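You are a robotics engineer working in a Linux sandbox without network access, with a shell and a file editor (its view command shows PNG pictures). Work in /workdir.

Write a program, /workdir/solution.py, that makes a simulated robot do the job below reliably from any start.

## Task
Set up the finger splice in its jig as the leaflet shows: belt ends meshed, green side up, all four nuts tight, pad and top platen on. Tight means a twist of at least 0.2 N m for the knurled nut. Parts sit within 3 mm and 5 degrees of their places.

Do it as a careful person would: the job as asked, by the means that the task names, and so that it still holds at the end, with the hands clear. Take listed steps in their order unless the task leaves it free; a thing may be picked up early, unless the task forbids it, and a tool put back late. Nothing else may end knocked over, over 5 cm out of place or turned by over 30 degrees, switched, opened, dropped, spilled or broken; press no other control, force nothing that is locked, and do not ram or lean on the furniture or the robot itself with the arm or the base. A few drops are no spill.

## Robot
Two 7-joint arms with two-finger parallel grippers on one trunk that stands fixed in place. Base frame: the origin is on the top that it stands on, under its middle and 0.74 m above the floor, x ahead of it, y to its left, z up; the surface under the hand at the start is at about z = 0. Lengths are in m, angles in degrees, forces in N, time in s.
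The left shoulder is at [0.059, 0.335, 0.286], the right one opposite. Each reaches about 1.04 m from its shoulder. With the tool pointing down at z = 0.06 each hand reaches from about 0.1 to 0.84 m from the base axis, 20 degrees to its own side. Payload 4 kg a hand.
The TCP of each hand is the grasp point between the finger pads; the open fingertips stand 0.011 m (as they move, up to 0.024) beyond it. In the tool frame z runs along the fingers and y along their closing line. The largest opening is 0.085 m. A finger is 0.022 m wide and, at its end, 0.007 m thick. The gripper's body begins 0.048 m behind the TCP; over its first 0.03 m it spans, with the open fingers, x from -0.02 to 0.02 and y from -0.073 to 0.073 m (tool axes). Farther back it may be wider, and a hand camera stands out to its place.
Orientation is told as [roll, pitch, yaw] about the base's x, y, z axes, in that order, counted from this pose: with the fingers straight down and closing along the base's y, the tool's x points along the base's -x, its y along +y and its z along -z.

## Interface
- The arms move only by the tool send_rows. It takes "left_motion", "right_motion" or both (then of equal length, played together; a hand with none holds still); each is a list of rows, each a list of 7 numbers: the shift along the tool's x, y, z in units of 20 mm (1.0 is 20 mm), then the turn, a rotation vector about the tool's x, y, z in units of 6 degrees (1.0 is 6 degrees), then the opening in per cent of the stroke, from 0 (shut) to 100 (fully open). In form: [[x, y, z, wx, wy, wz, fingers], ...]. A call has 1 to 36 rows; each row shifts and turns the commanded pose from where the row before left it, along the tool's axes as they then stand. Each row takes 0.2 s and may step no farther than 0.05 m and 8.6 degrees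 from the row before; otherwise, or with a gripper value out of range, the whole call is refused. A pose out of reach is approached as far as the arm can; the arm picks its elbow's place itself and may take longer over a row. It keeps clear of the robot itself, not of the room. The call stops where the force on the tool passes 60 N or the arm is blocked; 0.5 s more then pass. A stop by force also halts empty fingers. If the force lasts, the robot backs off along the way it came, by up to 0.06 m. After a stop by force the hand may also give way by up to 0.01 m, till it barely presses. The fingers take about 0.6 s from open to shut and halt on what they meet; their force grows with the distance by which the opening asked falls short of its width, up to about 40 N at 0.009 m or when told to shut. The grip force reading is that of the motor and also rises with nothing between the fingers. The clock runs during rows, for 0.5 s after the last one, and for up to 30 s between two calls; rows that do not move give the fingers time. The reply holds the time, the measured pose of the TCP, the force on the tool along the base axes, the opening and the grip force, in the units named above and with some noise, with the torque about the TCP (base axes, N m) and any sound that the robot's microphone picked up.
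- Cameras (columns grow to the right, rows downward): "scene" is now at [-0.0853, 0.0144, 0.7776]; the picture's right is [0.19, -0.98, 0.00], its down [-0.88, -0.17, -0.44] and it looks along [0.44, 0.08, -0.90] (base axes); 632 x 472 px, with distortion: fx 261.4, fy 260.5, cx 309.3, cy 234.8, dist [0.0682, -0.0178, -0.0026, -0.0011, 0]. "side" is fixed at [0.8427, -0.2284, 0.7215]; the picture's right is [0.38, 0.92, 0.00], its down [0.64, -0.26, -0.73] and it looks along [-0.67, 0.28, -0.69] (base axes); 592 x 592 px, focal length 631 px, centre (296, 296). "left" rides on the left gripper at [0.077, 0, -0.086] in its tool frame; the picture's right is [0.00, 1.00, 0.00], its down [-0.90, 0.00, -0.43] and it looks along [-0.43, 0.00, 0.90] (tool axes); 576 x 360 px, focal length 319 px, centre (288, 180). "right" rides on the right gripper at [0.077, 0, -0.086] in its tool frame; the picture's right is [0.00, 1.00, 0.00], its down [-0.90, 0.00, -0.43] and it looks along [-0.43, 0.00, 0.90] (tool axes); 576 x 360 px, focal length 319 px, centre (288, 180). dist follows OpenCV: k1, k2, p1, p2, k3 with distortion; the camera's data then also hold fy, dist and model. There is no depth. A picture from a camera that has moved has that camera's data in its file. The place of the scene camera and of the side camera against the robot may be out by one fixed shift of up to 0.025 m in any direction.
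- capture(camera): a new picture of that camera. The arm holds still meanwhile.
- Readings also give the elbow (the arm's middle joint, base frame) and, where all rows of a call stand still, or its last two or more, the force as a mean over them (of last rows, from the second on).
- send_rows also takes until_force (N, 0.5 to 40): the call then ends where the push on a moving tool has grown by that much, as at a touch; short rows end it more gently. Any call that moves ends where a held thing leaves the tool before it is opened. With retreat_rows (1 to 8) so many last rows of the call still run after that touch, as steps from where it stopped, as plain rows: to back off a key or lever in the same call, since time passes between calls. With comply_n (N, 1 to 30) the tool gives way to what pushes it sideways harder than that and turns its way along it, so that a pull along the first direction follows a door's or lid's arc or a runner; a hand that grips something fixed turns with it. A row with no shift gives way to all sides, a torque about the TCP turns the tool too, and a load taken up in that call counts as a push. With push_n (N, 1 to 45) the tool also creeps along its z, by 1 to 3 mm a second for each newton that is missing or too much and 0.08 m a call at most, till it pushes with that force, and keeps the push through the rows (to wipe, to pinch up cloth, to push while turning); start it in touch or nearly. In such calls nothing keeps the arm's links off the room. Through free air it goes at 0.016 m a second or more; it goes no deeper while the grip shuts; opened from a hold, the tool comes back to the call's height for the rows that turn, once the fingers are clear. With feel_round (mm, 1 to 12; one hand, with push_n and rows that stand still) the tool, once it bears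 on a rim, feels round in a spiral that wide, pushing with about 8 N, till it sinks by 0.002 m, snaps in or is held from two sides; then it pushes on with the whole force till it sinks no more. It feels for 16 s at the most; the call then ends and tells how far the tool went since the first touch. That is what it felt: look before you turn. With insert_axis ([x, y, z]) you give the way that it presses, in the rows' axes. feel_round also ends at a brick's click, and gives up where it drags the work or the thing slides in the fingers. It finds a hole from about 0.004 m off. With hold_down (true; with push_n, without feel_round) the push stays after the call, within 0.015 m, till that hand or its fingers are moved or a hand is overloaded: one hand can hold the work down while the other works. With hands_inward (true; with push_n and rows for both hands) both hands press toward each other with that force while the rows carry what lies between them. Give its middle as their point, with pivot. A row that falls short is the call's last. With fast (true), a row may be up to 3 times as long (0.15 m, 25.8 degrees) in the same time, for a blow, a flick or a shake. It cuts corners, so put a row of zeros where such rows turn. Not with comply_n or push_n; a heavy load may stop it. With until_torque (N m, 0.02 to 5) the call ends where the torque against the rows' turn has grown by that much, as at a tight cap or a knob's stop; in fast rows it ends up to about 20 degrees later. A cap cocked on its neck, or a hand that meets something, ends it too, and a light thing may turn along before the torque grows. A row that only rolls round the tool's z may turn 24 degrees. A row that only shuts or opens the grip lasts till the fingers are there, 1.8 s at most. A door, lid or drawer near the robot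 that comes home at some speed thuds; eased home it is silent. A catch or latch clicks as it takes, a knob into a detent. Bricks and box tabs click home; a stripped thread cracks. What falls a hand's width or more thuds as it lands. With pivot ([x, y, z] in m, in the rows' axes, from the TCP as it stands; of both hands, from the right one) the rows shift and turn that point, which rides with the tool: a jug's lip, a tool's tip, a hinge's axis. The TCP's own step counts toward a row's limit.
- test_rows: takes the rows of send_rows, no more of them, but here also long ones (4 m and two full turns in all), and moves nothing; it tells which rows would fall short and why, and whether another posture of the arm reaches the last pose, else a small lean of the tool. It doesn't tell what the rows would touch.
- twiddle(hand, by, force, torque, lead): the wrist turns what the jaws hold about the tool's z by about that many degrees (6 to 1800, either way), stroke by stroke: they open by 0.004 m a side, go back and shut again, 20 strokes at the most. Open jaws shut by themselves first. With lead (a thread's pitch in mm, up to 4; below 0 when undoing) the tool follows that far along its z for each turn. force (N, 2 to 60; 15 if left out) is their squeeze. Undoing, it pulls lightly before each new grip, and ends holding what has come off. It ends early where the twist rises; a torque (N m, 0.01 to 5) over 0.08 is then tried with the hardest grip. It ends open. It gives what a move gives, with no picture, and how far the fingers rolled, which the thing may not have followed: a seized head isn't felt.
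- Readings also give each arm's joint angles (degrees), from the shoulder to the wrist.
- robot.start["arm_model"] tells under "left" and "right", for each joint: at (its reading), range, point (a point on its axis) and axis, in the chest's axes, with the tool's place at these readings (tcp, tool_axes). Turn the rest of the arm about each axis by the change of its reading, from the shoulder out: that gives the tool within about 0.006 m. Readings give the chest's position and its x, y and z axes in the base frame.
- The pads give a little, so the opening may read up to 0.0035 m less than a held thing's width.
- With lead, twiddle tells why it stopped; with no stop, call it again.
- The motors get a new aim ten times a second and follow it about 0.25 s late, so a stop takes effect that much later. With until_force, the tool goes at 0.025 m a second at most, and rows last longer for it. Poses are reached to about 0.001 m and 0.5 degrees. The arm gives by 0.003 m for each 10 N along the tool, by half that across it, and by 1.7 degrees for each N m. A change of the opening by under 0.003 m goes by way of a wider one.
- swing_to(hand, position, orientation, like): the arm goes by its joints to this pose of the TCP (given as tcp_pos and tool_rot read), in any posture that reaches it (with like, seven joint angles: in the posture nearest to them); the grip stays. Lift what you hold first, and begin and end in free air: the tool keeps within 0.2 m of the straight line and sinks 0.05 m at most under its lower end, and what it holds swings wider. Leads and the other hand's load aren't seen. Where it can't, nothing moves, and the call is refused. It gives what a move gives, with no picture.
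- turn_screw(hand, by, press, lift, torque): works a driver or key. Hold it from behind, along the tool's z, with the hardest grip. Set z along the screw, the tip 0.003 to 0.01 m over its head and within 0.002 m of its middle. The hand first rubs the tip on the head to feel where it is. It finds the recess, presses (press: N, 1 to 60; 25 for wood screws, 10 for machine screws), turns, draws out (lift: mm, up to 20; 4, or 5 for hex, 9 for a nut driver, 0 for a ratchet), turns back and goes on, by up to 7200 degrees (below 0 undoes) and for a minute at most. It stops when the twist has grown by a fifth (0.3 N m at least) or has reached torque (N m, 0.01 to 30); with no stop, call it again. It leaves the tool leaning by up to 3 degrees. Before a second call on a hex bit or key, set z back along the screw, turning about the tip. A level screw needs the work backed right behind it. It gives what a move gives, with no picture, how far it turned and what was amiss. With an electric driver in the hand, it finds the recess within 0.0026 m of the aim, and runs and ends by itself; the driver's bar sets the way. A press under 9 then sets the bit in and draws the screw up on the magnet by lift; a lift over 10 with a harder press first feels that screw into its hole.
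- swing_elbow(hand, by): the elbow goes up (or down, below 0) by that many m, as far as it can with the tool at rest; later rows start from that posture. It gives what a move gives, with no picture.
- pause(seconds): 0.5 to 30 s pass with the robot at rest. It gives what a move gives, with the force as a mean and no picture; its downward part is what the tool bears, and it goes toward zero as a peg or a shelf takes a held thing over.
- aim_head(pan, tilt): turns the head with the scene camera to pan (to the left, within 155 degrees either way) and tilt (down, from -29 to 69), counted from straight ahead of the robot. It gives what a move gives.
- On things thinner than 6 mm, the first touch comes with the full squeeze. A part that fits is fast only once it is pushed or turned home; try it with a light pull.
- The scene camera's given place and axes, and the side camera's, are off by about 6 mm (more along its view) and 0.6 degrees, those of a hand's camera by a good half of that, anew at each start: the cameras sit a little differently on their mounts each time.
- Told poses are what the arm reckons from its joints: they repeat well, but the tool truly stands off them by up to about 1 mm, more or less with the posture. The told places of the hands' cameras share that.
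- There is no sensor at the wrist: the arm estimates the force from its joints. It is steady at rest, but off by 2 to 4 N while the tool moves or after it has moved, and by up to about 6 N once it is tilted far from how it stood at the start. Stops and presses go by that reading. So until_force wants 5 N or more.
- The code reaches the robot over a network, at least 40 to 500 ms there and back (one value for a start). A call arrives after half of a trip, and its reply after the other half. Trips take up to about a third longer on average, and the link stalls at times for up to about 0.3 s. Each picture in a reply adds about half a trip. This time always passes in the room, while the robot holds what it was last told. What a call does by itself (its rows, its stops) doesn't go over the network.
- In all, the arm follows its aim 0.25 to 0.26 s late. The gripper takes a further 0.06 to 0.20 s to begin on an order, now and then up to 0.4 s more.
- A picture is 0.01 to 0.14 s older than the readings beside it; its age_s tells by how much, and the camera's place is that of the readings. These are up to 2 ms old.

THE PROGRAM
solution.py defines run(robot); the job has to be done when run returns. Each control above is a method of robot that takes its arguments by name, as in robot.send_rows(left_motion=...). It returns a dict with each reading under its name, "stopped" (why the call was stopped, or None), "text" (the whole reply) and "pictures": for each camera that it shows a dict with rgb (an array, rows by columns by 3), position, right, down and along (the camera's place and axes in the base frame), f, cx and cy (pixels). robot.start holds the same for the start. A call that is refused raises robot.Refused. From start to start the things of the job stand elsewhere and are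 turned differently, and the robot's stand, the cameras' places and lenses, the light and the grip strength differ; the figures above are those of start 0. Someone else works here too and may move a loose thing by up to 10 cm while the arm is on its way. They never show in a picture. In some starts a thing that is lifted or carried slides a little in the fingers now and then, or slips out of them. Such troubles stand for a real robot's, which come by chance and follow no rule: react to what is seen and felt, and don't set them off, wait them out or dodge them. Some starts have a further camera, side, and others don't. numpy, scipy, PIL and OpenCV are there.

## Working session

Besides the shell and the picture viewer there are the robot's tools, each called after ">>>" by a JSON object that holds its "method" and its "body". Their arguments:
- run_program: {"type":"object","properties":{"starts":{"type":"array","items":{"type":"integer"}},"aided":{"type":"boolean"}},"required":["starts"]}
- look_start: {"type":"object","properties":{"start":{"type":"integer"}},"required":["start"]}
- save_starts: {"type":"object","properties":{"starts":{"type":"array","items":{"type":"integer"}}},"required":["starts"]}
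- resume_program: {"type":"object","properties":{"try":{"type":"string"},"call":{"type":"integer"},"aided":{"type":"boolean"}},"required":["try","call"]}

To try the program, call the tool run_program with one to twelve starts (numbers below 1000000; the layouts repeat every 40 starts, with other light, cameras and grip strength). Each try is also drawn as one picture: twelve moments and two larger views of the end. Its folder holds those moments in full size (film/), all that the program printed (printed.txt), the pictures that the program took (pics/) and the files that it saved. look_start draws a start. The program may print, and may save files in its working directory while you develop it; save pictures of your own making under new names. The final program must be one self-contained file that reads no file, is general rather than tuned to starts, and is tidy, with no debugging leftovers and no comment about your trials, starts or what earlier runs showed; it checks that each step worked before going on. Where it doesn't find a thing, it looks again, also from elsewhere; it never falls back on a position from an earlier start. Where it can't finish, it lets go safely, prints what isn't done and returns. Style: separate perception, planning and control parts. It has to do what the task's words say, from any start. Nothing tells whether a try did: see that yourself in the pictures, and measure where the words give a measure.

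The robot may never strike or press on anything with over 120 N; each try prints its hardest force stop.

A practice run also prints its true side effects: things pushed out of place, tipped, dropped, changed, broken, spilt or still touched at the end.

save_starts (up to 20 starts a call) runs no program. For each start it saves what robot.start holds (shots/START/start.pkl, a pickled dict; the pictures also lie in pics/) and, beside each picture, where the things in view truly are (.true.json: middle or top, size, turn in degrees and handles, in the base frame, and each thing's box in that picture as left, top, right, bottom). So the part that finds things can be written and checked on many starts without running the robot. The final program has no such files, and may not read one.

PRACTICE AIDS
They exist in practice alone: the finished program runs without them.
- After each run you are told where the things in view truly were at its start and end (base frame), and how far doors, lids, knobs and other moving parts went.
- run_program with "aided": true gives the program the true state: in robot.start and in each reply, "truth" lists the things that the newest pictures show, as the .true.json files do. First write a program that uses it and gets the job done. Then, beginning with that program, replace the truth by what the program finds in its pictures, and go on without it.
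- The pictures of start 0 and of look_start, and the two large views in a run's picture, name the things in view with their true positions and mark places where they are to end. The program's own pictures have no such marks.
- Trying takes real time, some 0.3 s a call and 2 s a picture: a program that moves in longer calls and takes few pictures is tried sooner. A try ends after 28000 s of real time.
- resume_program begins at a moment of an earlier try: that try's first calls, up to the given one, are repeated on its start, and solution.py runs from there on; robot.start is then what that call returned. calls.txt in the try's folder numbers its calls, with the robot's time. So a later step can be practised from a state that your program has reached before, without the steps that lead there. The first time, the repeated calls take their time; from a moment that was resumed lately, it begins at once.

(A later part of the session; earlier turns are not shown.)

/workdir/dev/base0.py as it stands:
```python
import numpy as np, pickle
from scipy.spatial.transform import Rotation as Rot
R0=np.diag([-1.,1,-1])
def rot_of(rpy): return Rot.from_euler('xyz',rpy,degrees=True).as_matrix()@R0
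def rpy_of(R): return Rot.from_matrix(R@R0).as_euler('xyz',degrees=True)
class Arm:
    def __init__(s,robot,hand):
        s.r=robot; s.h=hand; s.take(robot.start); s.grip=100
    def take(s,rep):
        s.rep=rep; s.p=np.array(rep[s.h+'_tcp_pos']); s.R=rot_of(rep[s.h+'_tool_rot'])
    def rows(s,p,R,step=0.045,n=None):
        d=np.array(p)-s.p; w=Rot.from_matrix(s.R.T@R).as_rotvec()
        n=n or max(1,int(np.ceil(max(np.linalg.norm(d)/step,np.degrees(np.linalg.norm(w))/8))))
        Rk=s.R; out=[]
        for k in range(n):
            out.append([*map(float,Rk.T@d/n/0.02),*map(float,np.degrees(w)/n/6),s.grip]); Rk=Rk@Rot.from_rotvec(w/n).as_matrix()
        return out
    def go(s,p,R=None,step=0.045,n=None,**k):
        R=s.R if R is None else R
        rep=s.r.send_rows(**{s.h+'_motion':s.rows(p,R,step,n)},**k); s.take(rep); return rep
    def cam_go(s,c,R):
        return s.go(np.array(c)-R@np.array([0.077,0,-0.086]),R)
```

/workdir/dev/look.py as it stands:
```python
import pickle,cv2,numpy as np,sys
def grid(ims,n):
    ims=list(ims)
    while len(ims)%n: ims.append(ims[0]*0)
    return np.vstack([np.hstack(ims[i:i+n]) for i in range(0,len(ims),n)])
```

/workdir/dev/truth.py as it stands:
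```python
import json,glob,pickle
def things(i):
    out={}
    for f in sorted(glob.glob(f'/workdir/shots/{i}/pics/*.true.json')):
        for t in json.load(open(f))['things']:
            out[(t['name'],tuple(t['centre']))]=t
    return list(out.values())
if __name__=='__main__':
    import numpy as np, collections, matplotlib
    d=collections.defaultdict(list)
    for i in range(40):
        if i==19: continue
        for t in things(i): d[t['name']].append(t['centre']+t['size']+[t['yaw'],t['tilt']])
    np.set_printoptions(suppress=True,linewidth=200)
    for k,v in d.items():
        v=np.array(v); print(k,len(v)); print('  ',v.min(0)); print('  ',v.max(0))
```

```bash
cd /workdir/dev; cat src/3_perception.py
```

```text
# ======================================================================================================
# Perception
# ======================================================================================================

def log_colours(rgb):
    """Per pixel: log of red over green, of blue over green, and of green."""
    logs = np.log(cv2.GaussianBlur(rgb.astype(np.float32), (0, 0), 0.7) + 2)
    return np.dstack([logs[..., 0] - logs[..., 1], logs[..., 2] - logs[..., 1], logs[..., 1]])


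def bench_tint(rgb):
    """The bench top's colour in a picture that shows mostly bench: the camera's white balance."""
    colours = log_colours(rgb).reshape(-1, 3)
    red, blue, light = colours.T
    beige = colours[(abs(red - 0.09) < 0.13) & (abs(blue + 0.2) < 0.11) & (light > np.median(light) - 0.3)]
    return np.median(beige[:, :2], 0) if len(beige) > 500 else np.array([0.09, -0.17])


# How well a pixel fits each colour, from its log colours less those of the bench.
COLOURS = {
    'bench': lambda r, b, l: ramp(abs(r), .12, .08) * ramp(abs(b), .10, .06) * ramp(l, -1, -.8),
    'green': lambda r, b, l: ramp(r, -.45, -.7) * ramp(l, -1.8, -1.4),
    'red': lambda r, b, l: ramp(r, .45, .62) * ramp(b, -.5, -.3),
    'yellow': lambda r, b, l: ramp(b + 1.2 * np.maximum(r, 0), -.2, -.36) * ramp(r, -.25, -.1),
    'brown': lambda r, b, l: (ramp(r, .09, .15) * ramp(r, .55, .42) * ramp(abs(r + b - .07), .17, .11)
                              * ramp(l, -.2, -.35)),
    'wood': lambda r, b, l: ramp(r, .08, .14) * ramp(r, .6, .5) * ramp(abs(r + b + .17), .22, .14),
    'metal': lambda r, b, l: ramp(b, .08, .13) * ramp(l, -.7, -.45) * ramp(r, -.3, -.2),
    'paper': lambda r, b, l: ramp(b, .03, .07) * ramp(l, -.5, -.3) * ramp(r, -.25, -.15),
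    'dark': lambda r, b, l: ramp(l, -.55, -.8) * ramp(b, 0, .08) * ramp(r, -.35, -.25),
}


class View:
    """A picture with its camera. mount corrects the told place; cover is what is known to be in the way."""

    def __init__(self, picture, tint=None, mount=None, cover=None):
        self.picture = picture
        self.rgb = np.asarray(picture['rgb'])
        self.tint = bench_tint(self.rgb) if tint is None else tint
        axes = np.column_stack([picture['right'], picture['down'], picture['along']])
        self.told = pose(picture['position'], Rotation.from_matrix(axes).as_matrix())
        self.camera = self.told if mount is None else self.told @ mount
        self.eye = self.camera[:3, 3]
        self.cover = cover or Boxes()
        self.maps = {}

    @cached_property
    def colours(self):
        colours = log_colours(self.rgb) - np.append(self.tint, 0).astype(np.float32)
        bench = (abs(colours[..., :2]) < 0.04).all(2) & (colours[..., 2] > 4)
        colours[..., 2] -= np.percentile(colours[..., 2][bench], 60) if bench.sum() > 200 else 5.3
        return colours

    def colour(self, name):
        if name not in self.maps:
            self.maps[name] = COLOURS[name](*self.colours.transpose(2, 0, 1)).astype(np.float32)
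        return self.maps[name]

    def project(self, points):
        """Array coordinates (column, row) of points; far outside for those that are not ahead."""
        p = self.picture
        local = (points - self.eye) @ self.camera[:3, :3]
        x, y = np.moveaxis(local[..., :2] / np.maximum(local[..., 2:], 1e-3), -1, 0)
        r2 = x * x + y * y
        ahead = (local[..., 2] > 0.01) & (r2 < 3.5)
        if p.get('dist') is not None:
            k1, k2, p1, p2, k3 = p['dist']
            radial = 1 + r2 * (k1 + r2 * (k2 + r2 * k3))
            x, y = (x * radial + 2 * p1 * x * y + p2 * (r2 + 2 * x * x),
                    y * radial + p1 * (r2 + 2 * y * y) + 2 * p2 * x * y)
        pixels = np.stack([x * p['f'] + p['cx'], y * p.get('fy', p['f']) + p['cy']], -1) - 0.5
        return np.where(ahead[..., None], pixels, -1e4)

    def inside(self, pixels, border=2):
        return ((pixels > border) & (pixels < np.array(self.rgb.shape[1::-1]) - 1 - border)).all(-1)

    def shows(self, points, cover=None):
        """For each point, whether it is in the picture with nothing known before it."""
        hiding = self.cover + cover if cover else self.cover
        return self.inside(self.project(points)) & ~hiding.hide(self.eye, points)

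    def sample(self, name, points):
        pixels = np.rint(self.project(points)).astype(int)
        inside = self.inside(pixels, 0)
        return self.colour(name)[pixels[..., 1] * inside, pixels[..., 0] * inside] * inside

    def pixel_size(self, point):
        return norm(point - self.eye) / self.picture['f']


class TopView:
    """A view laid out as a map of the level plane at height z."""

    def __init__(self, view, centre, half, z, step, cover=None):
        self.view, self.step = view, step
        ticks = np.arange(-half, half, step)
        x, y = np.meshgrid(centre[0] + ticks, centre[1] + ticks)
        self.points = np.dstack([x, y, np.full_like(x, z)])
        self.pixels = view.project(self.points).astype(np.float32)
        sparse = self.points[::2, ::2]
        seen = view.shows(sparse.reshape(-1, 3), cover).reshape(sparse.shape[:2])
        self.seen = np.kron(seen, np.ones((2, 2)))[:len(x), :len(x)].astype(np.float32)

    def colour(self, name):
        return cv2.remap(self.view.colour(name), self.pixels, None, cv2.INTER_LINEAR) * self.seen

    def stencil(self, outline, yaw, radius, grow=0.0):
        """An outline, turned and grown, as a filter kernel."""
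        half = int(radius / self.step) + 1
        corners = outline @ turn(UP * yaw)[:2, :2].T / self.step
        fine = np.zeros((3 * (2 * half + 1),) * 2, np.uint8)
        corners = np.rint((corners + half) * 3 + 1).astype(np.int32)
        cv2.fillPoly(fine, [corners], 255)
        if grow:
            cv2.polylines(fine, [corners], True, 255, max(1, round(6 * grow / self.step)))
        return cv2.resize(fine, (2 * half + 1,) * 2, interpolation=cv2.INTER_AREA).astype(np.float32) / 255

    def mean_under(self, layer, kernel, window=np.s_[:, :]):
        """The layer's mean under the kernel at each place; what is not seen counts as nothing in part."""
        total, seen = (cv2.filter2D(image[window], -1, kernel, borderType=cv2.BORDER_CONSTANT)
                       for image in (layer, self.seen))
        return total / np.maximum(seen, 0.75 * kernel.sum())


def best_place(top, score_at, yaws, window=np.s_[:, :]):
    """Score, point and yaw of the best match, where score_at(yaw) is a map over the window."""
    best = (-1.0, None, 0.0)
    for yaw in yaws:
        scores = score_at(yaw)
        index = np.unravel_index(scores.argmax(), scores.shape)
        if scores[index] > best[0]:
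            best = (float(scores[index]), top.points[window][index], yaw)
    return best


def find_jig(view, centre, half):
    """Rough pose of the empty jig: a dark plate with two bright beds, bench all round. None if not seen."""
    def search(centre, half, step, yaws):
        top = TopView(view, centre, half + 0.18, 15 * MM, step)
        layers = [top.colour(name) for name in ('dark', 'metal', 'bench')]

        def score_at(yaw):
            plate = top.stencil(rectangle(300, 110), yaw, 0.18)
            beds = sum(top.stencil(rectangle(52, 90) + (78 * MM * s, 0), yaw, 0.18) for s in SIGNS)
            around = top.stencil(rectangle(300, 110), yaw, 0.18, 15 * MM) - plate
            return np.prod([top.mean_under(*pair) for pair in zip(layers, (plate - beds, beds, around))], 0)
        return best_place(top, score_at, yaws)

    score, point, yaw = search(centre, half, 5 * MM, np.arange(0, 180, 5) * DEG)
    score, point, yaw = search(point, 10 * MM, 1.5 * MM, yaw + np.arange(-4, 5) * DEG)
    return level_pose(*point[:2], 0, yaw) if score > 0.25 else None


def find_leaflet(view, jig):
    """Pose of the leaflet, which faces one long side of the jig. None if not seen."""
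    def border(margin):
        k = np.linspace(0, 1, 12)
        low, high, side = margin, 0.297 - margin, 0.21 - margin
        up, across = low + (high - low) * k, side * (2 * k - 1)
        edges = ((up, 0 * k + side), (up, 0 * k - side), (0 * k + low, across), (0 * k + high, across))
        return apply(SHEET, np.vstack([np.column_stack([x, y, 0 * k]) for x, y in edges]))

    def best(frames, margin):
        frames = np.array(frames)
        inner, outer = (view.sample('paper', border(m) @ frames[:, :3, :3].transpose(0, 2, 1)
                                    + frames[:, None, :3, 3]).mean(1) for m in (margin, -margin))
        return (inner - outer).max(), frames[(inner - outer).argmax()]

    places = itertools.product(np.arange(.08, .42, .015), np.arange(-.3, .31, .02), np.arange(-35, 36, 5) * DEG)
    places = [level_pose(x, y, 0, yaw) for x, y, yaw in places]
    score, found = max((best(jig @ level_pose(0, 0, 0, s * np.pi / 2) @ places, 14 * MM) for s in SIGNS),
                       key=lambda result: result[0])
    steps = np.arange(-5, 6)
    nudges = [level_pose(4 * MM * x, 4 * MM * y, 0, yaw * DEG) for x, y, yaw in itertools.product(*[steps] * 3)]
    score, found = best(found @ nudges, 6 * MM)
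    return found if score > 0.3 else None


def has_knob(view, frame):
    knob = apply(frame, np.column_stack([circle(6 * MM, 8), np.full(8, 33 * MM)]))
    return view.sample('dark', knob).mean() > 0.5


def find_parts(view, centre, half, cover, kinds=KINDS, floor=None):
    """Rough poses of the loose parts that lie around centre, matched by colour and outline.

    Parts are taken to lie on the bench or on their stands, with bench around them, unless floor gives
    another height to look at.
    """
    step = np.clip(view.pixel_size(np.append(centre[:2], 0)) * 1.5, 1.5 * MM, 2.5 * MM)
    top = TopView(view, centre, half, (floor or 0) + 10 * MM, step, cover)
    bench = np.minimum(top.colour('bench') + top.colour('wood'), 1)
    layers = {colour: top.colour(colour) for colour in {kind.colour for kind in kinds}}
    found = []
    for kind in kinds:
        layer = layers[kind.colour]
        area = cv2.contourArea((kind.outline / step).astype(np.float32))
        radius = norm(kind.outline, axis=1).max() + 12 * MM
        pad = int(radius / step) + 2
        blobs = cv2.connectedComponentsWithStats((layer > 0.5).astype(np.uint8))[2][1:]
        for left, upper, width, height, size in blobs:
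            if not 0.35 * area < size < 3 * area + (60 * MM / step) ** 2:
                continue
            window = np.s_[max(0, upper - pad):upper + height + pad, max(0, left - pad):left + width + pad]

            def score_at(yaw):
                body = top.stencil(kind.outline, yaw, radius)
                ring = (top.stencil(kind.outline, yaw, radius, 10 * MM)
                        - top.stencil(kind.outline, yaw, radius, 3 * MM))
                score = top.mean_under(layer, body, window) - top.mean_under(layer, ring, window)
                return score if floor else score * ramp(top.mean_under(bench, ring, window), 0.1, 0.35)

            while (layer[window] > 0.5).sum() > 0.35 * area:
                yaws = np.arange(0, 360 / kind.symmetry, 6) * DEG if kind.symmetry else [0.0]
                score, point, yaw = best_place(top, score_at, yaws, window)
                if score < 0.55:
                    break
                if kind.symmetry:
                    score, point, yaw = best_place(top, score_at, yaw + np.arange(-4, 5, 2) * DEG, window)
                foot = floor or kind.stand
                middle = foot + (kind.waist + kind.height) / 2
                x, y, _ = view.eye + (point - view.eye) * (view.eye[2] - middle) / (view.eye[2] - point[2])
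                frame = level_pose(x, y, foot, yaw)
                local = apply(inverse(level_pose(*point, yaw)), top.points[window])[..., :2]
                layer[window][(abs(local) < abs(kind.outline).max(0) + 4 * MM).all(-1)] = 0
                if kind is not TOP_PLATEN or has_knob(view, frame):
                    found.append(Part(kind, frame, 4 * view.pixel_size(point)))
    return found


def bare_bench(view, points, cover):
    """For each point, whether the view shows bare bench there."""
    return view.shows(points, cover) & (view.sample('bench', points) > 0.5)


def edge_points(outline, z_of, spacing):
    """Rows of point and outward direction along a closed outline; z_of(middle, outward) is an edge's height."""
    rows = []
    for start, end in zip(outline, np.roll(outline, -1, 0)):
        length = norm(end - start)
        outward = np.array([end[1] - start[1], start[0] - end[0]]) / length
        z = z_of((start + end) / 2, outward)
        margin = min(2.5 * MM / length, 0.5)
        if z is not None:
            rows += [(*(start + (end - start) * k), z, *outward, 0)
                     for k in np.linspace(margin, 1 - margin, max(1, int(length / spacing)))]
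    return np.reshape(rows, (-1, 6))


def part_edges(kind):
    """The edges of a part that an eye (in its frame) sees well, by the colour on their inner side."""
    def edges(eye):
        def outline_height(middle, outward):
            return kind.waist if kind.sides_alike and (eye[:2] - middle) @ outward > 0 else kind.height
        rims = [edge_points(circle(kind.bore / 2, 20)[::-1] + (x, 0), lambda *_: kind.height, 1)
                for x in kind.holes]
        rows = np.vstack([edge_points(kind.outline, outline_height, 3 * MM), *rims])
        if kind is TOP_PLATEN:
            rows = rows[~KNOB.grown(2 * MM).hide(eye, rows[:, :3])]
        return {kind.colour: rows}
    return edges


def jig_edges(eye):
    """The far top edges of the jig's base, and the top edges of its beds."""
    base = edge_points(rectangle(300.2, 109.9), lambda middle, outward:
                       9.25 * MM if (eye[:2] - middle) @ outward < 0 else None, 4 * MM)
    beds = np.vstack([edge_points(rectangle(51.8, 89.9) + (78.1 * MM * s, 0), lambda *_: 20 * MM, 2.5 * MM)
                      for s in SIGNS])
    base = base[~(JIG_BEDS + JIG_FITTINGS).grown(1.5 * MM).hide(eye, base[:, :3])]
    beds = beds[~JIG_FITTINGS.grown(1 * MM).hide(eye, beds[:, :3])]
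    return {'dark': base, 'metal': beds}


def measure_edges(view, frame, rows, colour, reach):
    """Looks along each edge point's normal in the picture. Gives the pixel found, the normal, the contrast."""
    points, outward = apply(frame, rows[:, :3]), rows[:, 3:] @ frame[:3, :3].T
    pixels = view.project(points)
    along = view.project(points + 1e-4 * np.cross(frame[:3, 2], outward)) - pixels
    along /= norm(along, axis=1)[:, None] + 1e-12
    normal = along[:, ::-1] * (1, -1)
    normal *= np.sign(((view.project(points + 1e-4 * outward) - pixels) * normal).sum(1))[:, None]
    offsets = np.arange(-reach - 3, reach + 3.01, 0.5)
    places = (pixels[:, None] + offsets[:, None] * normal[:, None]
              + np.array([-1, 0, 1])[:, None, None, None] * along[:, None])

    def profile(image):
        return map_coordinates(image, (places[..., 1], places[..., 0]), float, 1, 'nearest').mean(0)

    slope = 2 * norm([gaussian_filter1d(profile(view.rgb[..., c]), 1.5, 1, 1) for c in range(3)], axis=0)
    own = profile(view.colour(colour))
    inner, outer = np.roll(own, 5, 1), np.roll(own, -5, 1)
    strength = slope * (0.1 + inner) * (1.4 - outer) * np.exp(-0.5 * (offsets / (1.5 * reach)) ** 2)
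    peak = (slope >= np.roll(slope, 1, 1)) & (slope > np.roll(slope, -1, 1)) & (abs(offsets) <= reach)
    index, k = np.arange(len(rows)), (strength * peak).argmax(1).clip(1, len(offsets) - 2)
    before, at, after = (slope[index, k + d] for d in (-1, 0, 1))
    offset = offsets[k] + 0.25 * (before - after) / np.minimum(before - 2 * at + after, -1e-6)
    contrast = at * peak[index, k] * (inner[index, k] > 0.2)
    return pixels + offset[:, None] * normal, normal, contrast


@dataclass
class Fit:
    pose: np.ndarray
    share: float                    # of the edge points in view that lie on an edge of the picture
    count: int

    @property
    def good(self):
        return self.share > 0.6 and self.count >= 15


def fit_edges(view, edges, expected, spread, cover=None, start=None, reach=8):
    """Moves a model until its edges lie on those of the picture.

    spread holds how far it may be from the expected pose: along and about the axes of that pose.
    """
    spread = np.array(spread)
    values = np.zeros(6)
    if start is not None:
        offset = inverse(expected) @ start
        values = np.append(offset[:3, 3], turn_vector(offset[:3, :3]))
    for radius in (reach, 0.6 * reach, 3, 2):
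        frame = expected @ small_pose(values)
        groups = {colour: rows[view.shows(apply(frame, rows[:, :3]), cover)]
                  for colour, rows in edges(apply(inverse(frame), view.eye)).items()}
        points = np.vstack(list(groups.values()))[:, :3]
        if len(points) < 10:
            return Fit(frame, 0.0, 0)
        found, normal, contrast = (np.concatenate(column) for column in zip(
            *[measure_edges(view, frame, rows, colour, radius) for colour, rows in groups.items() if len(rows)]))

        def misses(values):
            return ((view.project(apply(expected @ small_pose(values), points)) - found) * normal).sum(1)

        for scale in np.linspace(0.5 * radius, 0.2 * radius, 4):
            miss = misses(values)
            slopes = np.column_stack([(misses(values + 1e-5 * axis) - miss) / 1e-5 for axis in np.eye(6)])
            weights = ramp(contrast, 4, 12) / (1 + (miss / scale) ** 2) ** 2 / 0.7 ** 2
            matrix = slopes.T * weights @ slopes + np.diag(spread ** -2.0)
            values -= np.linalg.solve(matrix, slopes.T * weights @ miss + values / spread ** 2)
    on_edge = (abs(misses(values)) < 1.2) & (contrast > 5)
    return Fit(expected @ small_pose(values), on_edge.mean(), int(on_edge.sum()))


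def spread_of(x, y, z, roll, pitch, yaw):
    """A spread given in mm and degrees."""
    return np.array([x * MM, y * MM, z * MM, roll * DEG, pitch * DEG, yaw * DEG])


def best_fit(view, kind, expected, spread, starts, cover=None, reach=8):
    """The best of the fits from several starts (offsets from the expected pose); a clear one ends it."""
    best = None
    if not kind.symmetry:
        spread = spread * (1, 1, 1, 1, 1, 1e-3)
    for start in starts:
        fit = fit_edges(view, part_edges(kind), expected, spread, cover, expected @ start, reach)
        if best is None or fit.share * fit.count > best.share * best.count:
            best = fit
        if best.good and best.share > 0.9:
            break
    return best


def fit_jig(view, expected, cover=None, reach=8):
    return fit_edges(view, jig_edges, expected, spread_of(4, 4, 3, 0.4, 0.4, 1.5), cover, reach=reach)


def fit_lying(view, part, cover=None):
    """Exact pose of a part at rest: level on the bench or on its stand if that fits, else as it leans."""
    kind, here = part.kind, [pose()]
    middle = apply(part.pose, UP * kind.height / 2)
    fits = []
    for foot in {0.0, kind.stand, part.pose[2, 3]}:
        x, y, _ = view.eye + (middle - view.eye) * (view.eye[2] - foot - kind.height / 2) / (view.eye[2] - middle[2])
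        fits.append(best_fit(view, kind, level_pose(x, y, foot, yaw_of(part.pose)),
                             spread_of(10, 10, 0.1, 0.1, 0.1, 10), here, cover))
    level = max(fits, key=lambda fit: fit.share)
    if level.share > 0.85 or kind is NUT:
        return level
    leans = [pose()] + [small_pose(spread_of(0, 0, 4, *angles, 0))
                        for angles in ((12, 0), (-12, 0), (0, 10), (0, -10))]
    leaning = best_fit(view, kind, level.pose, spread_of(10, 10, 15, 20, 20, 10), leans, cover, 10)
    return leaning if leaning.share > level.share + 0.12 else level


def fit_held(view, kind, expected):
    """Exact pose of a part between the jaws, where it can slide along them and swivel about their line."""
    if kind is NUT:
        spread = spread_of(4, 1.5, 0.3, 0.3, 1, 1)
    else:
        spread = spread_of(4, 1.5, 1, 0.4, 2, 1)
    fit = best_fit(view, kind, expected, spread, [pose()])
    if fit.good and fit.share > 0.8:
        return fit
    slides = [small_pose(spread_of(x, 0, z, 0, pitch, 0))
              for x, z, pitch in itertools.product((0, 6, -6), (0, -4), (0, 10, -10))]
    slid = best_fit(view, kind, expected, spread_of(10, 1.5, 6, 1, 20, 1), slides, reach=12)
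    return slid if slid.share > fit.share + 0.1 else fit


def calibrate(views, jig_poses):
    """A hand camera's true place on its mount, and the jig's pose, from views of it with the hand turned."""
    marks = np.column_stack([rectangle(160, 90), np.full(4, 20 * MM)])
    seen = [apply(inverse(view.camera) @ jig, marks) for view, jig in zip(views, jig_poses)]
    first = level_pose(*jig_poses[0][:2, 3], 0, yaw_of(jig_poses[0]))

    def unpack(values):
        return small_pose(values[:6]), first @ level_pose(values[6], values[7], 0, values[8])

    def misses(values):
        mount, jig = unpack(values)
        errors = [apply(view.told @ mount, points) - apply(jig, marks) for view, points in zip(views, seen)]
        return np.append(np.ravel(errors) / (0.5 * MM), values[:6] / spread_of(3, 3, 3, 0.4, 0.4, 0.4))

    return unpack(least_squares(misses, np.zeros(9), x_scale=1e-3).x)
```

```bash
cd /workdir/dev; cat lib.py; cat kin0.py; cat base1.py; cat t_scene.py
```

```text
import sys,glob,pickle,json,time
sys.path.insert(0,'/workdir/dev')
for _f in sorted(glob.glob('/workdir/dev/src/[1-6]*.py')): exec(compile(open(_f).read(),_f,'exec'))
from truth import things
from look import grid
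np.set_printoptions(precision=2,suppress=True,linewidth=200)
NAMES={'lower platen':LOWER_PLATEN,'fingered belt end':BELT,'clamp bar':BAR,'knurled nut':NUT,'silicone pad':PAD,'top platen':TOP_PLATEN}
def true_part(t):
    k=NAMES[t['name']]; return Part(k,level_pose(*t['centre'][:2],t['foot_top_z'][0],(t['yaw']+(0 if k is BELT else 90))*DEG))
def true_leaflet(t): return level_pose(*t['centre'][:2],0,(t['yaw']+90)*DEG)@pose((-.0965,0,0))
IDS=[i for i in range(40) if i!=19]
def draw(im,view,edges,T,k=1.5,col=(0,0,255),cover=None):
    for rows in edges(apply(inverse(T),view.eye)).values():
        X=apply(T,rows[:,:3]); X=X[view.shows(X,cover)]
        for q in view.project(X): cv2.circle(im,tuple(int(v*16) for v in (q+.5)*k-.5),12,col,-1,cv2.LINE_AA,4)
def big(view,k=1.5): return cv2.resize(view.rgb[:,:,::-1],None,fx=k,fy=k,interpolation=cv2.INTER_CUBIC)
import sys; sys.path.insert(0,'dev')
from base0 import *
from truth import things
np.set_printoptions(precision=3,suppress=True,linewidth=200)
class Chain:
    def __init__(s,st,h):
        m=st['arm_model'][h]; c=np.array(st['chest position'])
        s.q0=np.radians(m['at']); s.pt=np.array(m['point'])+c; s.ax=np.array(m['axis']); s.ax/=np.linalg.norm(s.ax,axis=1)[:,None]
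        s.tcp=np.array(m['tcp'])+c; s.R=np.array(m['tool_axes']).T
    def fk(s,q):
        R=np.eye(3); t=np.zeros(3); pts=[];axs=[]
        for i in range(7):
            p=R@s.pt[i]+t; a=R@s.ax[i]; pts.append(p); axs.append(a)
            Q=Rot.from_rotvec(a*(q[i]-s.q0[i])).as_matrix(); R=Q@R; t=Q@(t-p)+p
        p=R@s.tcp+t; pts=np.array(pts); axs=np.array(axs)
        return p,R@s.R,np.vstack([np.cross(axs,p-pts).T,axs.T]),pts
    def follow(s,q,p,R,n=20):
        p0,R0_,_,_=s.fk(q); w=Rot.from_matrix(R@R0_.T).as_rotvec()
        for k in range(1,n+1):
            pk=p0+(p-p0)*k/n; Rk=Rot.from_rotvec(w*k/n).as_matrix()@R0_
            for _ in range(2):
                a,b,J,_=s.fk(q); q=q+np.linalg.pinv(J)@np.r_[pk-a,Rot.from_matrix(Rk@b.T).as_rotvec()]
        return q
if __name__=='__main__':
    st=pickle.load(open('shots/0/start.pkl','rb')); C=Chain(st,'right')
    P=pickle.load(open('runs/006_start0/pics.pkl','rb'))
    for a,b in zip(P[:14],P[1:15]):
        p,R,_,_=C.fk(np.radians(b['q']))
        print((p-b['tcp'])*1000,np.degrees(C.follow(np.radians(a['q']),np.array(b['tcp']),rot_of(b['rot'])))-b['q'])
    for h in ('left','right'):
        p,R,J,pts=Chain(st,h).fk(np.zeros(7)); print(h,p,R,pts,J[3:].T,sep='\n')
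    for i in range(40):
        if i==19: continue
        for t in things(i):
            if t['name'] in('leaflet','green belting coil'): continue
            c=np.array(t['centre'][:2]); d=[np.linalg.norm(c-[.06,y]) for y in (.33,-.33)]
            if not any(.27<x<.70 for x in d) or np.linalg.norm(c)<.14 or min(d)<.17: print(i,t['name'],c,t['yaw'],np.array(d))
import numpy as np, pickle, time
from scipy.spatial.transform import Rotation as Rot
np.set_printoptions(precision=2,suppress=True,linewidth=200)
R0=np.diag([-1.,1,-1])
def rot_of(rpy): return Rot.from_euler('xyz',rpy,degrees=True).as_matrix()@R0
def rpy_of(R): return Rot.from_matrix(R@R0).as_euler('xyz',degrees=True)
PICS=[]
class Arm:
    def __init__(s,robot,hand):
        s.r=robot; s.h=hand; s.sync(robot.start); s.grip=100
    def sync(s,rep):
        s.rep=rep; s.p=np.array(rep[s.h+'_tcp_pos']); s.R=rot_of(rep[s.h+'_tool_rot'])
    def rows(s,p,R,step=0.045,n=None):
        d=np.array(p)-s.p; w=Rot.from_matrix(s.R.T@R).as_rotvec()
        n=n or max(1,int(np.ceil(max(np.linalg.norm(d)/step,np.degrees(np.linalg.norm(w))/8))))
        Rk=s.R; out=[]
        for k in range(n):
            out.append([*map(float,Rk.T@d/n/0.02),*map(float,np.degrees(w)/n/6),s.grip]); Rk=Rk@Rot.from_rotvec(w/n).as_matrix()
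        return out
    def say(s,tag):
        r=s.rep; h=s.h
        print(tag,'t',r['t'],'p',np.array(r[h+'_tcp_pos'])*1000,'dp',(r[h+'_tcp_pos']-s.p)*1000,'dr',np.degrees(Rot.from_matrix(rot_of(r[h+'_tool_rot'])@s.R.T).as_rotvec()),'F',r[h+'_wrist_force'],'M',r[h+'_moment'],'w',r[h+'_width'],r[h+'_grip_force'],[l[:260] for l in r['text'].split('\n') if not l.startswith(('left_','right_','chest','head','t:','stops so')) and 'joints allow' not in l])
    def go(s,p,R=None,step=0.045,n=None,tag='go',hold=0,**k):
        R=s.R if R is None else R
        s.rep=s.r.send_rows(**{s.h+'_motion':s.rows(p,R,step,n)+[[0]*6+[s.grip]]*hold},**k); s.p=np.array(p,float); s.R=R
        off=np.linalg.norm(s.rep[s.h+'_tcp_pos']-s.p)>.004
        if tag or off: s.say(tag)
        if s.rep['stopped'] or 'push_n' in k or off: s.sync(s.rep)
        return s.rep
    def jaw(s,w):
        s.grip=float(np.clip(w/.085*100,0,100)); s.go(s.p,tag='jaw')
    def cap(s,tag=''):
        p=dict(s.r.capture(camera=s.h)['pictures'][s.h]); r=s.rep; h=s.h
        p.update(tcp=r[h+'_tcp_pos'],rot=r[h+'_tool_rot'],q=r[h+'_joint angles'],w=r[h+'_width'],tag=tag,hand=h); PICS.append(p); pickle.dump(PICS,open('pics.pkl','wb'))
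from lib import *
J={}
for i in IDS:
    s=pickle.load(open(f'/workdir/shots/{i}/start.pkl','rb')); v=View(s['pictures']['scene']); t0=time.time()
    jig=find_jig(v,(.45,0),.55); t1=time.time()
    if jig is None: print(i,'no jig'); continue
    lf=find_leaflet(v,jig); t2=time.time(); T=things(i)
    tl=true_leaflet([t for t in T if t['name']=='leaflet'][0])
    F=find_parts(v,jig[:2,3],.65,JIG.at(jig)+(LEAFLET.at(lf) if lf is not None else Boxes())); t3=time.time()
    TP=[true_part(t) for t in T if t['name'] in NAMES]; err=[];miss=[];used=set();ye=[]
    for p in TP:
        c=[f for f in F if f.kind is p.kind and norm(f.pose[:2,3]-p.pose[:2,3])<.03]
        if c: used.add(id(c[0])); err.append(c[0].pose[:2,3]-p.pose[:2,3]); ye.append(gap(nearest_like(p.kind,c[0].pose,p.pose),p.pose)[1]/DEG)
        else: miss.append((p.kind.name,p.pose[:2,3]))
    m=np.mean(err,0); jig=shifted(jig,-np.append(m,0)); J[i]=jig
    print(i,'jig',(jig[:2,3]*1000).round(),round(yaw_of(jig)/DEG),'leaf',None if lf is None else (round(gap(lf,tl)[0]*1000),round(gap(lf,tl)[1]/DEG)),'shift',(m*1000).round(),'max',round(abs(err-m).max()*1000),round(max(ye)),'MISS',miss,'FALSE',[(f.kind.name,f.pose[:2,3]) for f in F if id(f) not in used],np.diff([t0,t1,t2,t3]) if i==0 else '')
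pickle.dump(J,open('/workdir/dev/jigs.pkl','wb'))
```

```bash
cd /workdir; cat solution.py; python3 - <<'E'
import pickle,json
s=pickle.load(open('shots/0/start.pkl','rb'))
for k,v in s.items():
    if k=='pictures': print({c:{a:(b if a!='rgb' else b.shape) for a,b in p.items()} for c,p in v.items()})
    else: print(k,v)
E
cat dev/truth.py; cat dev/t_fit.py; ls runs
```

```text
import numpy as np, pickle, time
from scipy.spatial.transform import Rotation as Rot
np.set_printoptions(precision=2,suppress=True,linewidth=200)
R0=np.diag([-1.,1,-1])
def rot_of(rpy): return Rot.from_euler('xyz',rpy,degrees=True).as_matrix()@R0
def rpy_of(R): return Rot.from_matrix(R@R0).as_euler('xyz',degrees=True)
PICS=[]
class Arm:
    def __init__(s,robot,hand):
        s.r=robot; s.h=hand; s.sync(robot.start); s.grip=100
    def sync(s,rep):
        s.rep=rep; s.p=np.array(rep[s.h+'_tcp_pos']); s.R=rot_of(rep[s.h+'_tool_rot'])
    def rows(s,p,R,step=0.045,n=None):
        d=np.array(p)-s.p; w=Rot.from_matrix(s.R.T@R).as_rotvec()
        n=n or max(1,int(np.ceil(max(np.linalg.norm(d)/step,np.degrees(np.linalg.norm(w))/8))))
        Rk=s.R; out=[]
        for k in range(n):
            out.append([*map(float,Rk.T@d/n/0.02),*map(float,np.degrees(w)/n/6),s.grip]); Rk=Rk@Rot.from_rotvec(w/n).as_matrix()
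        return out
    def say(s,tag):
        r=s.rep; h=s.h
        print(tag,'t',r['t'],'p',np.array(r[h+'_tcp_pos'])*1000,'dp',(r[h+'_tcp_pos']-s.p)*1000,'dr',np.degrees(Rot.from_matrix(rot_of(r[h+'_tool_rot'])@s.R.T).as_rotvec()),'F',r[h+'_wrist_force'],'M',r[h+'_moment'],'w',r[h+'_width'],r[h+'_grip_force'],[l[:260] for l in r['text'].split('\n') if not l.startswith(('left_','right_','chest','head','t:','stops so')) and 'joints allow' not in l])
    def go(s,p,R=None,step=0.045,n=None,tag='go',hold=0,**k):
        R=s.R if R is None else R
        s.rep=s.r.send_rows(**{s.h+'_motion':s.rows(p,R,step,n)+[[0]*6+[s.grip]]*hold},**k); s.p=np.array(p,float); s.R=R
        off=np.linalg.norm(s.rep[s.h+'_tcp_pos']-s.p)>.004
        if tag or off: s.say(tag)
        if s.rep['stopped'] or 'push_n' in k or off: s.sync(s.rep)
        return s.rep
    def jaw(s,w):
        s.grip=float(np.clip(w/.085*100,0,100)); s.go(s.p,tag='jaw')
    def cap(s,tag=''):
        p=dict(s.r.capture(camera=s.h)['pictures'][s.h]); r=s.rep; h=s.h
        p.update(tcp=r[h+'_tcp_pos'],rot=r[h+'_tool_rot'],q=r[h+'_joint angles'],w=r[h+'_width'],tag=tag,hand=h); PICS.append(p); pickle.dump(PICS,open('pics.pkl','wb'))
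def run(robot):
    R=Arm(robot,'right') if 'right_tcp_pos' in robot.start else None
    if R is None:
        robot.start.update(robot.pause(seconds=.5)); R=Arm(robot,'right')
    t0=time.time()
    def nut():
        rep=robot.capture(camera='right'); return [(t['centre'],t['yaw'],t['tilt']) for t in rep['truth'] if ('nut' in t['name'] or 'bar' in t['name']) and t['centre'][2]>.02]
    def rows(r,**k):
        rep=robot.send_rows(right_motion=r,**k); R.sync(rep); R.say('rows'); print('    ',rep['right_tool_rot'],rep['right_joint angles'],rep.get("right joints allow a turn about the tool's z of"),round(time.time()-t0)); return rep
    def roll(a,g): n=int(np.ceil(abs(a)/23.9)); return [[0,0,0,0,0,a/n/6,g]]*n
    print(nut())
    rows([[0,0,.04,0,0,0,0]]+roll(280,0)); print(nut())
    for k in range(4):
        rows([[0,0,0,0,0,0,40]]+roll(-300,40)+[[0,0,.04,0,0,0,40]])
        rows([[0,0,0,0,0,0,26]]+roll(300,26)); print(nut())
    for tq in (0.3,0.3,0.5,0.7):
        rep=robot.twiddle(hand='right',by=720,force=15,torque=tq,lead=1.0); R.sync(rep); R.say('twiddle'); print(rep['right_tool_rot'],nut(),round(time.time()-t0))
stopped None
text t: 0.0
left_tcp_pos: [0.4202, 0.1863, 0.275]
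left_tool_rot: [0.0, 0.0, 0.0]
left_wrist_force: [0.0, 0.0, 0.0]
left_moment: [0.0, 0.0, 0.0]
left_width: 0.0852
left_grip_force: 0.0
left_joint angles: [-8.7, 17.0, -39.5, 96.9, 11.4, 70.3, 146.6]
left_elbow: [0.176, 0.3551, 0.689]
right_tcp_pos: [0.4091, -0.2097, 0.3606]
right_tool_rot: [0.0, 0.0, 0.0]
right_wrist_force: [0.0, 0.0, 0.0]
right_moment: [0.0, 0.0, 0.0]
right_width: 0.0852
right_grip_force: 0.1
right_joint angles: [-33.4, 20.4, -73.5, 86.7, 19.6, 87.4, 140.1]
right_elbow: [0.1721, -0.4159, 0.682]
chest position: [-0.0, 0.0, 0.286]
chest axes: [[1.0, -0.0002, 0.0], [0.0002, 1.0, 0.0], [0.0, 0.0, 1.0]]
head pan, tilt: [10.9, 63.6]
t 0.0
left_tcp_pos [0.4202, 0.1863, 0.275]
left_tool_rot [0.0, 0.0, 0.0]
left_wrist_force [0.0, 0.0, 0.0]
left_moment [0.0, 0.0, 0.0]
left_width 0.0852
left_grip_force 0.0
left_joint angles [-8.7, 17.0, -39.5, 96.9, 11.4, 70.3, 146.6]
left_elbow [0.176, 0.3551, 0.689]
right_tcp_pos [0.4091, -0.2097, 0.3606]
right_tool_rot [0.0, 0.0, 0.0]
right_wrist_force [0.0, 0.0, 0.0]
right_moment [0.0, 0.0, 0.0]
right_width 0.0852
right_grip_force 0.1
right_joint angles [-33.4, 20.4, -73.5, 86.7, 19.6, 87.4, 140.1]
right_elbow [0.1721, -0.4159, 0.682]
chest position [-0.0, 0.0, 0.286]
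chest axes [[1.0, -0.0002, 0.0], [0.0002, 1.0, 0.0], [0.0, 0.0, 1.0]]
head pan, tilt [10.9, 63.6]
{'scene': {'position': array([-0.0853,  0.0144,  0.7776]), 'right': array([ 0.1888, -0.982 ,  0.    ]), 'down': array([-0.8798, -0.1691, -0.4442]), 'along': array([ 0.4362,  0.0839, -0.8959]), 'f': 261.4, 'cx': 309.3, 'cy': 234.8, 'fy': 260.5, 'dist': array([ 0.0682, -0.0178, -0.0026, -0.0011,  0.    ]), 'model': 'radial', 'age_s': 0.026, 'rgb': (472, 632, 3)}, 'right': {'position': array([ 0.3319, -0.2094,  0.4467]), 'right': array([-6.e-04,  1.e+00, -7.e-04]), 'down': array([9.017e-01, 8.000e-04, 4.323e-01]), 'along': array([ 4.323e-01, -3.000e-04, -9.017e-01]), 'f': 319.3, 'cx': 288.0, 'cy': 180.0, 'age_s': 0.051, 'rgb': (360, 576, 3)}, 'left': {'position': array([0.343 , 0.185 , 0.3617]), 'right': array([-3.e-04,  1.e+00, -5.e-04]), 'down': array([9.016e-01, 5.000e-04, 4.324e-01]), 'along': array([ 4.324e-01, -4.000e-04, -9.016e-01]), 'f': 319.3, 'cx': 288.0, 'cy': 180.0, 'age_s': 0.035, 'rgb': (360, 576, 3)}, 'side': {'position': array([ 0.8427, -0.2284,  0.7215]), 'right': array([0.382 , 0.9242, 0.    ]), 'down': array([ 0.636 , -0.2629, -0.7255]), 'along': array([-0.6705,  0.2771, -0.6882]), 'f': 631.2, 'cx': 296.0, 'cy': 296.0, 'age_s': 0.047, 'rgb': (592, 592, 3)}}
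arm_model {'left': {'at': [-8.74, 16.96, -39.49, 96.86, 11.37, 70.25, 146.64], 'range': [[-175.0, 175.0], [-126.0, 126.0], [-175.0, 175.0], [2.0, 145.0], [-175.0, 175.0], [-117.0, 117.0], [-175.0, 175.0]], 'point': [[0.06, 0.33, -0.1283], [0.0592, 0.3353, 0.0], [0.1189, 0.3509, 0.2013], [0.1764, 0.3548, 0.4037], [0.3371, 0.2414, 0.3345], [0.4203, 0.1864, 0.2987], [0.4202, 0.1863, 0.1312]], 'axis': [[0.0, 0.0, -1.0], [-0.152, 0.9884, 0.0], [0.2883, 0.0443, 0.9565], [0.4839, 0.8553, -0.1855], [0.7859, -0.5179, -0.3377], [0.5502, 0.835, 0.0], [0.0001, 0.0, -1.0]], 'slides': [False, False, False, False, False, False, False], 'tcp': [0.4202, 0.1862, -0.0108], 'tool_axes': [[-1.0, 0.0004, -0.0001], [0.0004, 1.0, 0.0], [0.0001, 0.0, -1.0]]}, 'right': {'at': [-33.45, 20.41, -73.49, 86.75, 19.59, 87.36, 140.08], 'range': [[-175.0, 175.0], [-126.0, 126.0], [-175.0, 175.0], [2.0, 145.0], [-175.0, 175.0], [-117.0, 117.0], [-175.0, 175.0]], 'point': [[0.06, -0.33, -0.1283], [0.057, -0.3345, 0.0], [0.1147, -0.3802, 0.1972], [0.1721, -0.416, 0.3965], [0.328, -0.2777, 0.3891], [0.4091, -0.2096, 0.3843], [0.4091, -0.2096, 0.2168]], 'axis': [[0.0, 0.0, 1.0], [0.5512, 0.8344, 0.0], [-0.2909, 0.1922, -0.9372], [-0.5931, 0.7325, 0.3343], [-0.766, -0.6412, 0.0458], [-0.6419, 0.7668, -0.0007], [-0.0006, 0.0004, 1.0]], 'slides': [False, False, False, False, False, False, False], 'tcp': [0.4091, -0.2096, 0.0748], 'tool_axes': [[-1.0, -0.0002, -0.0006], [-0.0002, 1.0, -0.0004], [0.0006, -0.0004, -1.0]]}}
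import json,glob,pickle
def things(i):
    out={}
    for f in sorted(glob.glob(f'/workdir/shots/{i}/pics/*.true.json')):
        for t in json.load(open(f))['things']:
            out[(t['name'],tuple(t['centre']))]=t
    return list(out.values())
if __name__=='__main__':
    import numpy as np, collections, matplotlib
    d=collections.defaultdict(list)
    for i in range(40):
        if i==19: continue
        for t in things(i): d[t['name']].append(t['centre']+t['size']+[t['yaw'],t['tilt']])
    np.set_printoptions(suppress=True,linewidth=200)
    for k,v in d.items():
        v=np.array(v); print(k,len(v)); print('  ',v.min(0)); print('  ',v.max(0))
from lib import *
from base0 import rot_of
P=pickle.load(open('/workdir/runs/006_start0/pics.pkl','rb'))
def tool(p): return pose(p['tcp'],rot_of(p['rot']))
def cover(p): return fingers(p['w']).grown(2*MM).at(tool(p))
def show(T): return np.r_[T[:3,3]*1000,turn_vector(T[:3,:3]@turn(-UP*yaw_of(T)))[:2]/DEG,yaw_of(T)/DEG]
for ids in ((0,3,5),(1,4,6),(2,4,6),(0,2,4)):
    V=[View(P[i],cover=cover(P[i])) for i in ids]; t0=time.time(); j=find_jig(V[0],(.255,-.03),.04); t1=time.time()
    F=[fit_jig(v,j,reach=10) for v in V]; m,J=calibrate(V,[f.pose for f in F])
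    print([(round(f.share,2),f.count) for f in F],m[:3,3]*1000,turn_vector(m[:3,:3])/DEG,show(J),np.diff([t0,t1,time.time()]))
tint=V[0].tint
Q=pickle.load(open('/workdir/runs/008_start0/pics.pkl','rb')); ims=[]
for n,kind in enumerate((LOWER_PLATEN,BELT,BELT,BAR,NUT)):
    h=Q[6*n]; v=View(h,tint,m,cover(h)); t0=time.time()
    F=find_parts(v,h['tcp'],.15,JIG.at(J)); t1=time.time(); part=min([f for f in F if f.kind is kind],key=lambda f:norm(f.pose[:2,3]-h['tcp'][:2]))
    f=fit_lying(v,part); print(kind.name,[x.kind.name for x in F],show(part.pose),'hover',show(f.pose),round(f.share,2),np.diff([t0,t1,time.time()]))
    h=Q[6*n+1]; v=View(h,tint,m,cover(h)); f=fit_lying(v,Part(kind,f.pose)); print('   at',show(f.pose),round(f.share,2))
    G=inverse(tool(h))@f.pose; G[1,3]=0
    for k in (2,3,4):
        h=Q[6*n+k]; v=View(h,tint,m,cover(h)); g=fit_held(v,kind,tool(h)@G); print('   ',h['tag'],show(inverse(tool(h)@G)@g.pose),round(g.share,2),g.count,end='')
        if k>2:
            cv=kind.solid.grown(2*MM).at(g.pose); fj=fit_jig(v,J,cv); print('  jig',show(inverse(J)@fj.pose),round(fj.share,2),fj.count,' rel',show(inverse(fj.pose)@g.pose),end='')
            if k==3: im=big(v); draw(im,v,part_edges(kind),g.pose); draw(im,v,jig_edges,fj.pose,col=(255,0,0),cover=cv); ims.append(im)
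        print()
cv2.imwrite('b.png',grid(ims[:1]+ims[2:],2))
002_start1
004_start0
005_start0
006_start0
007_start0
008_start0
009_start0
```

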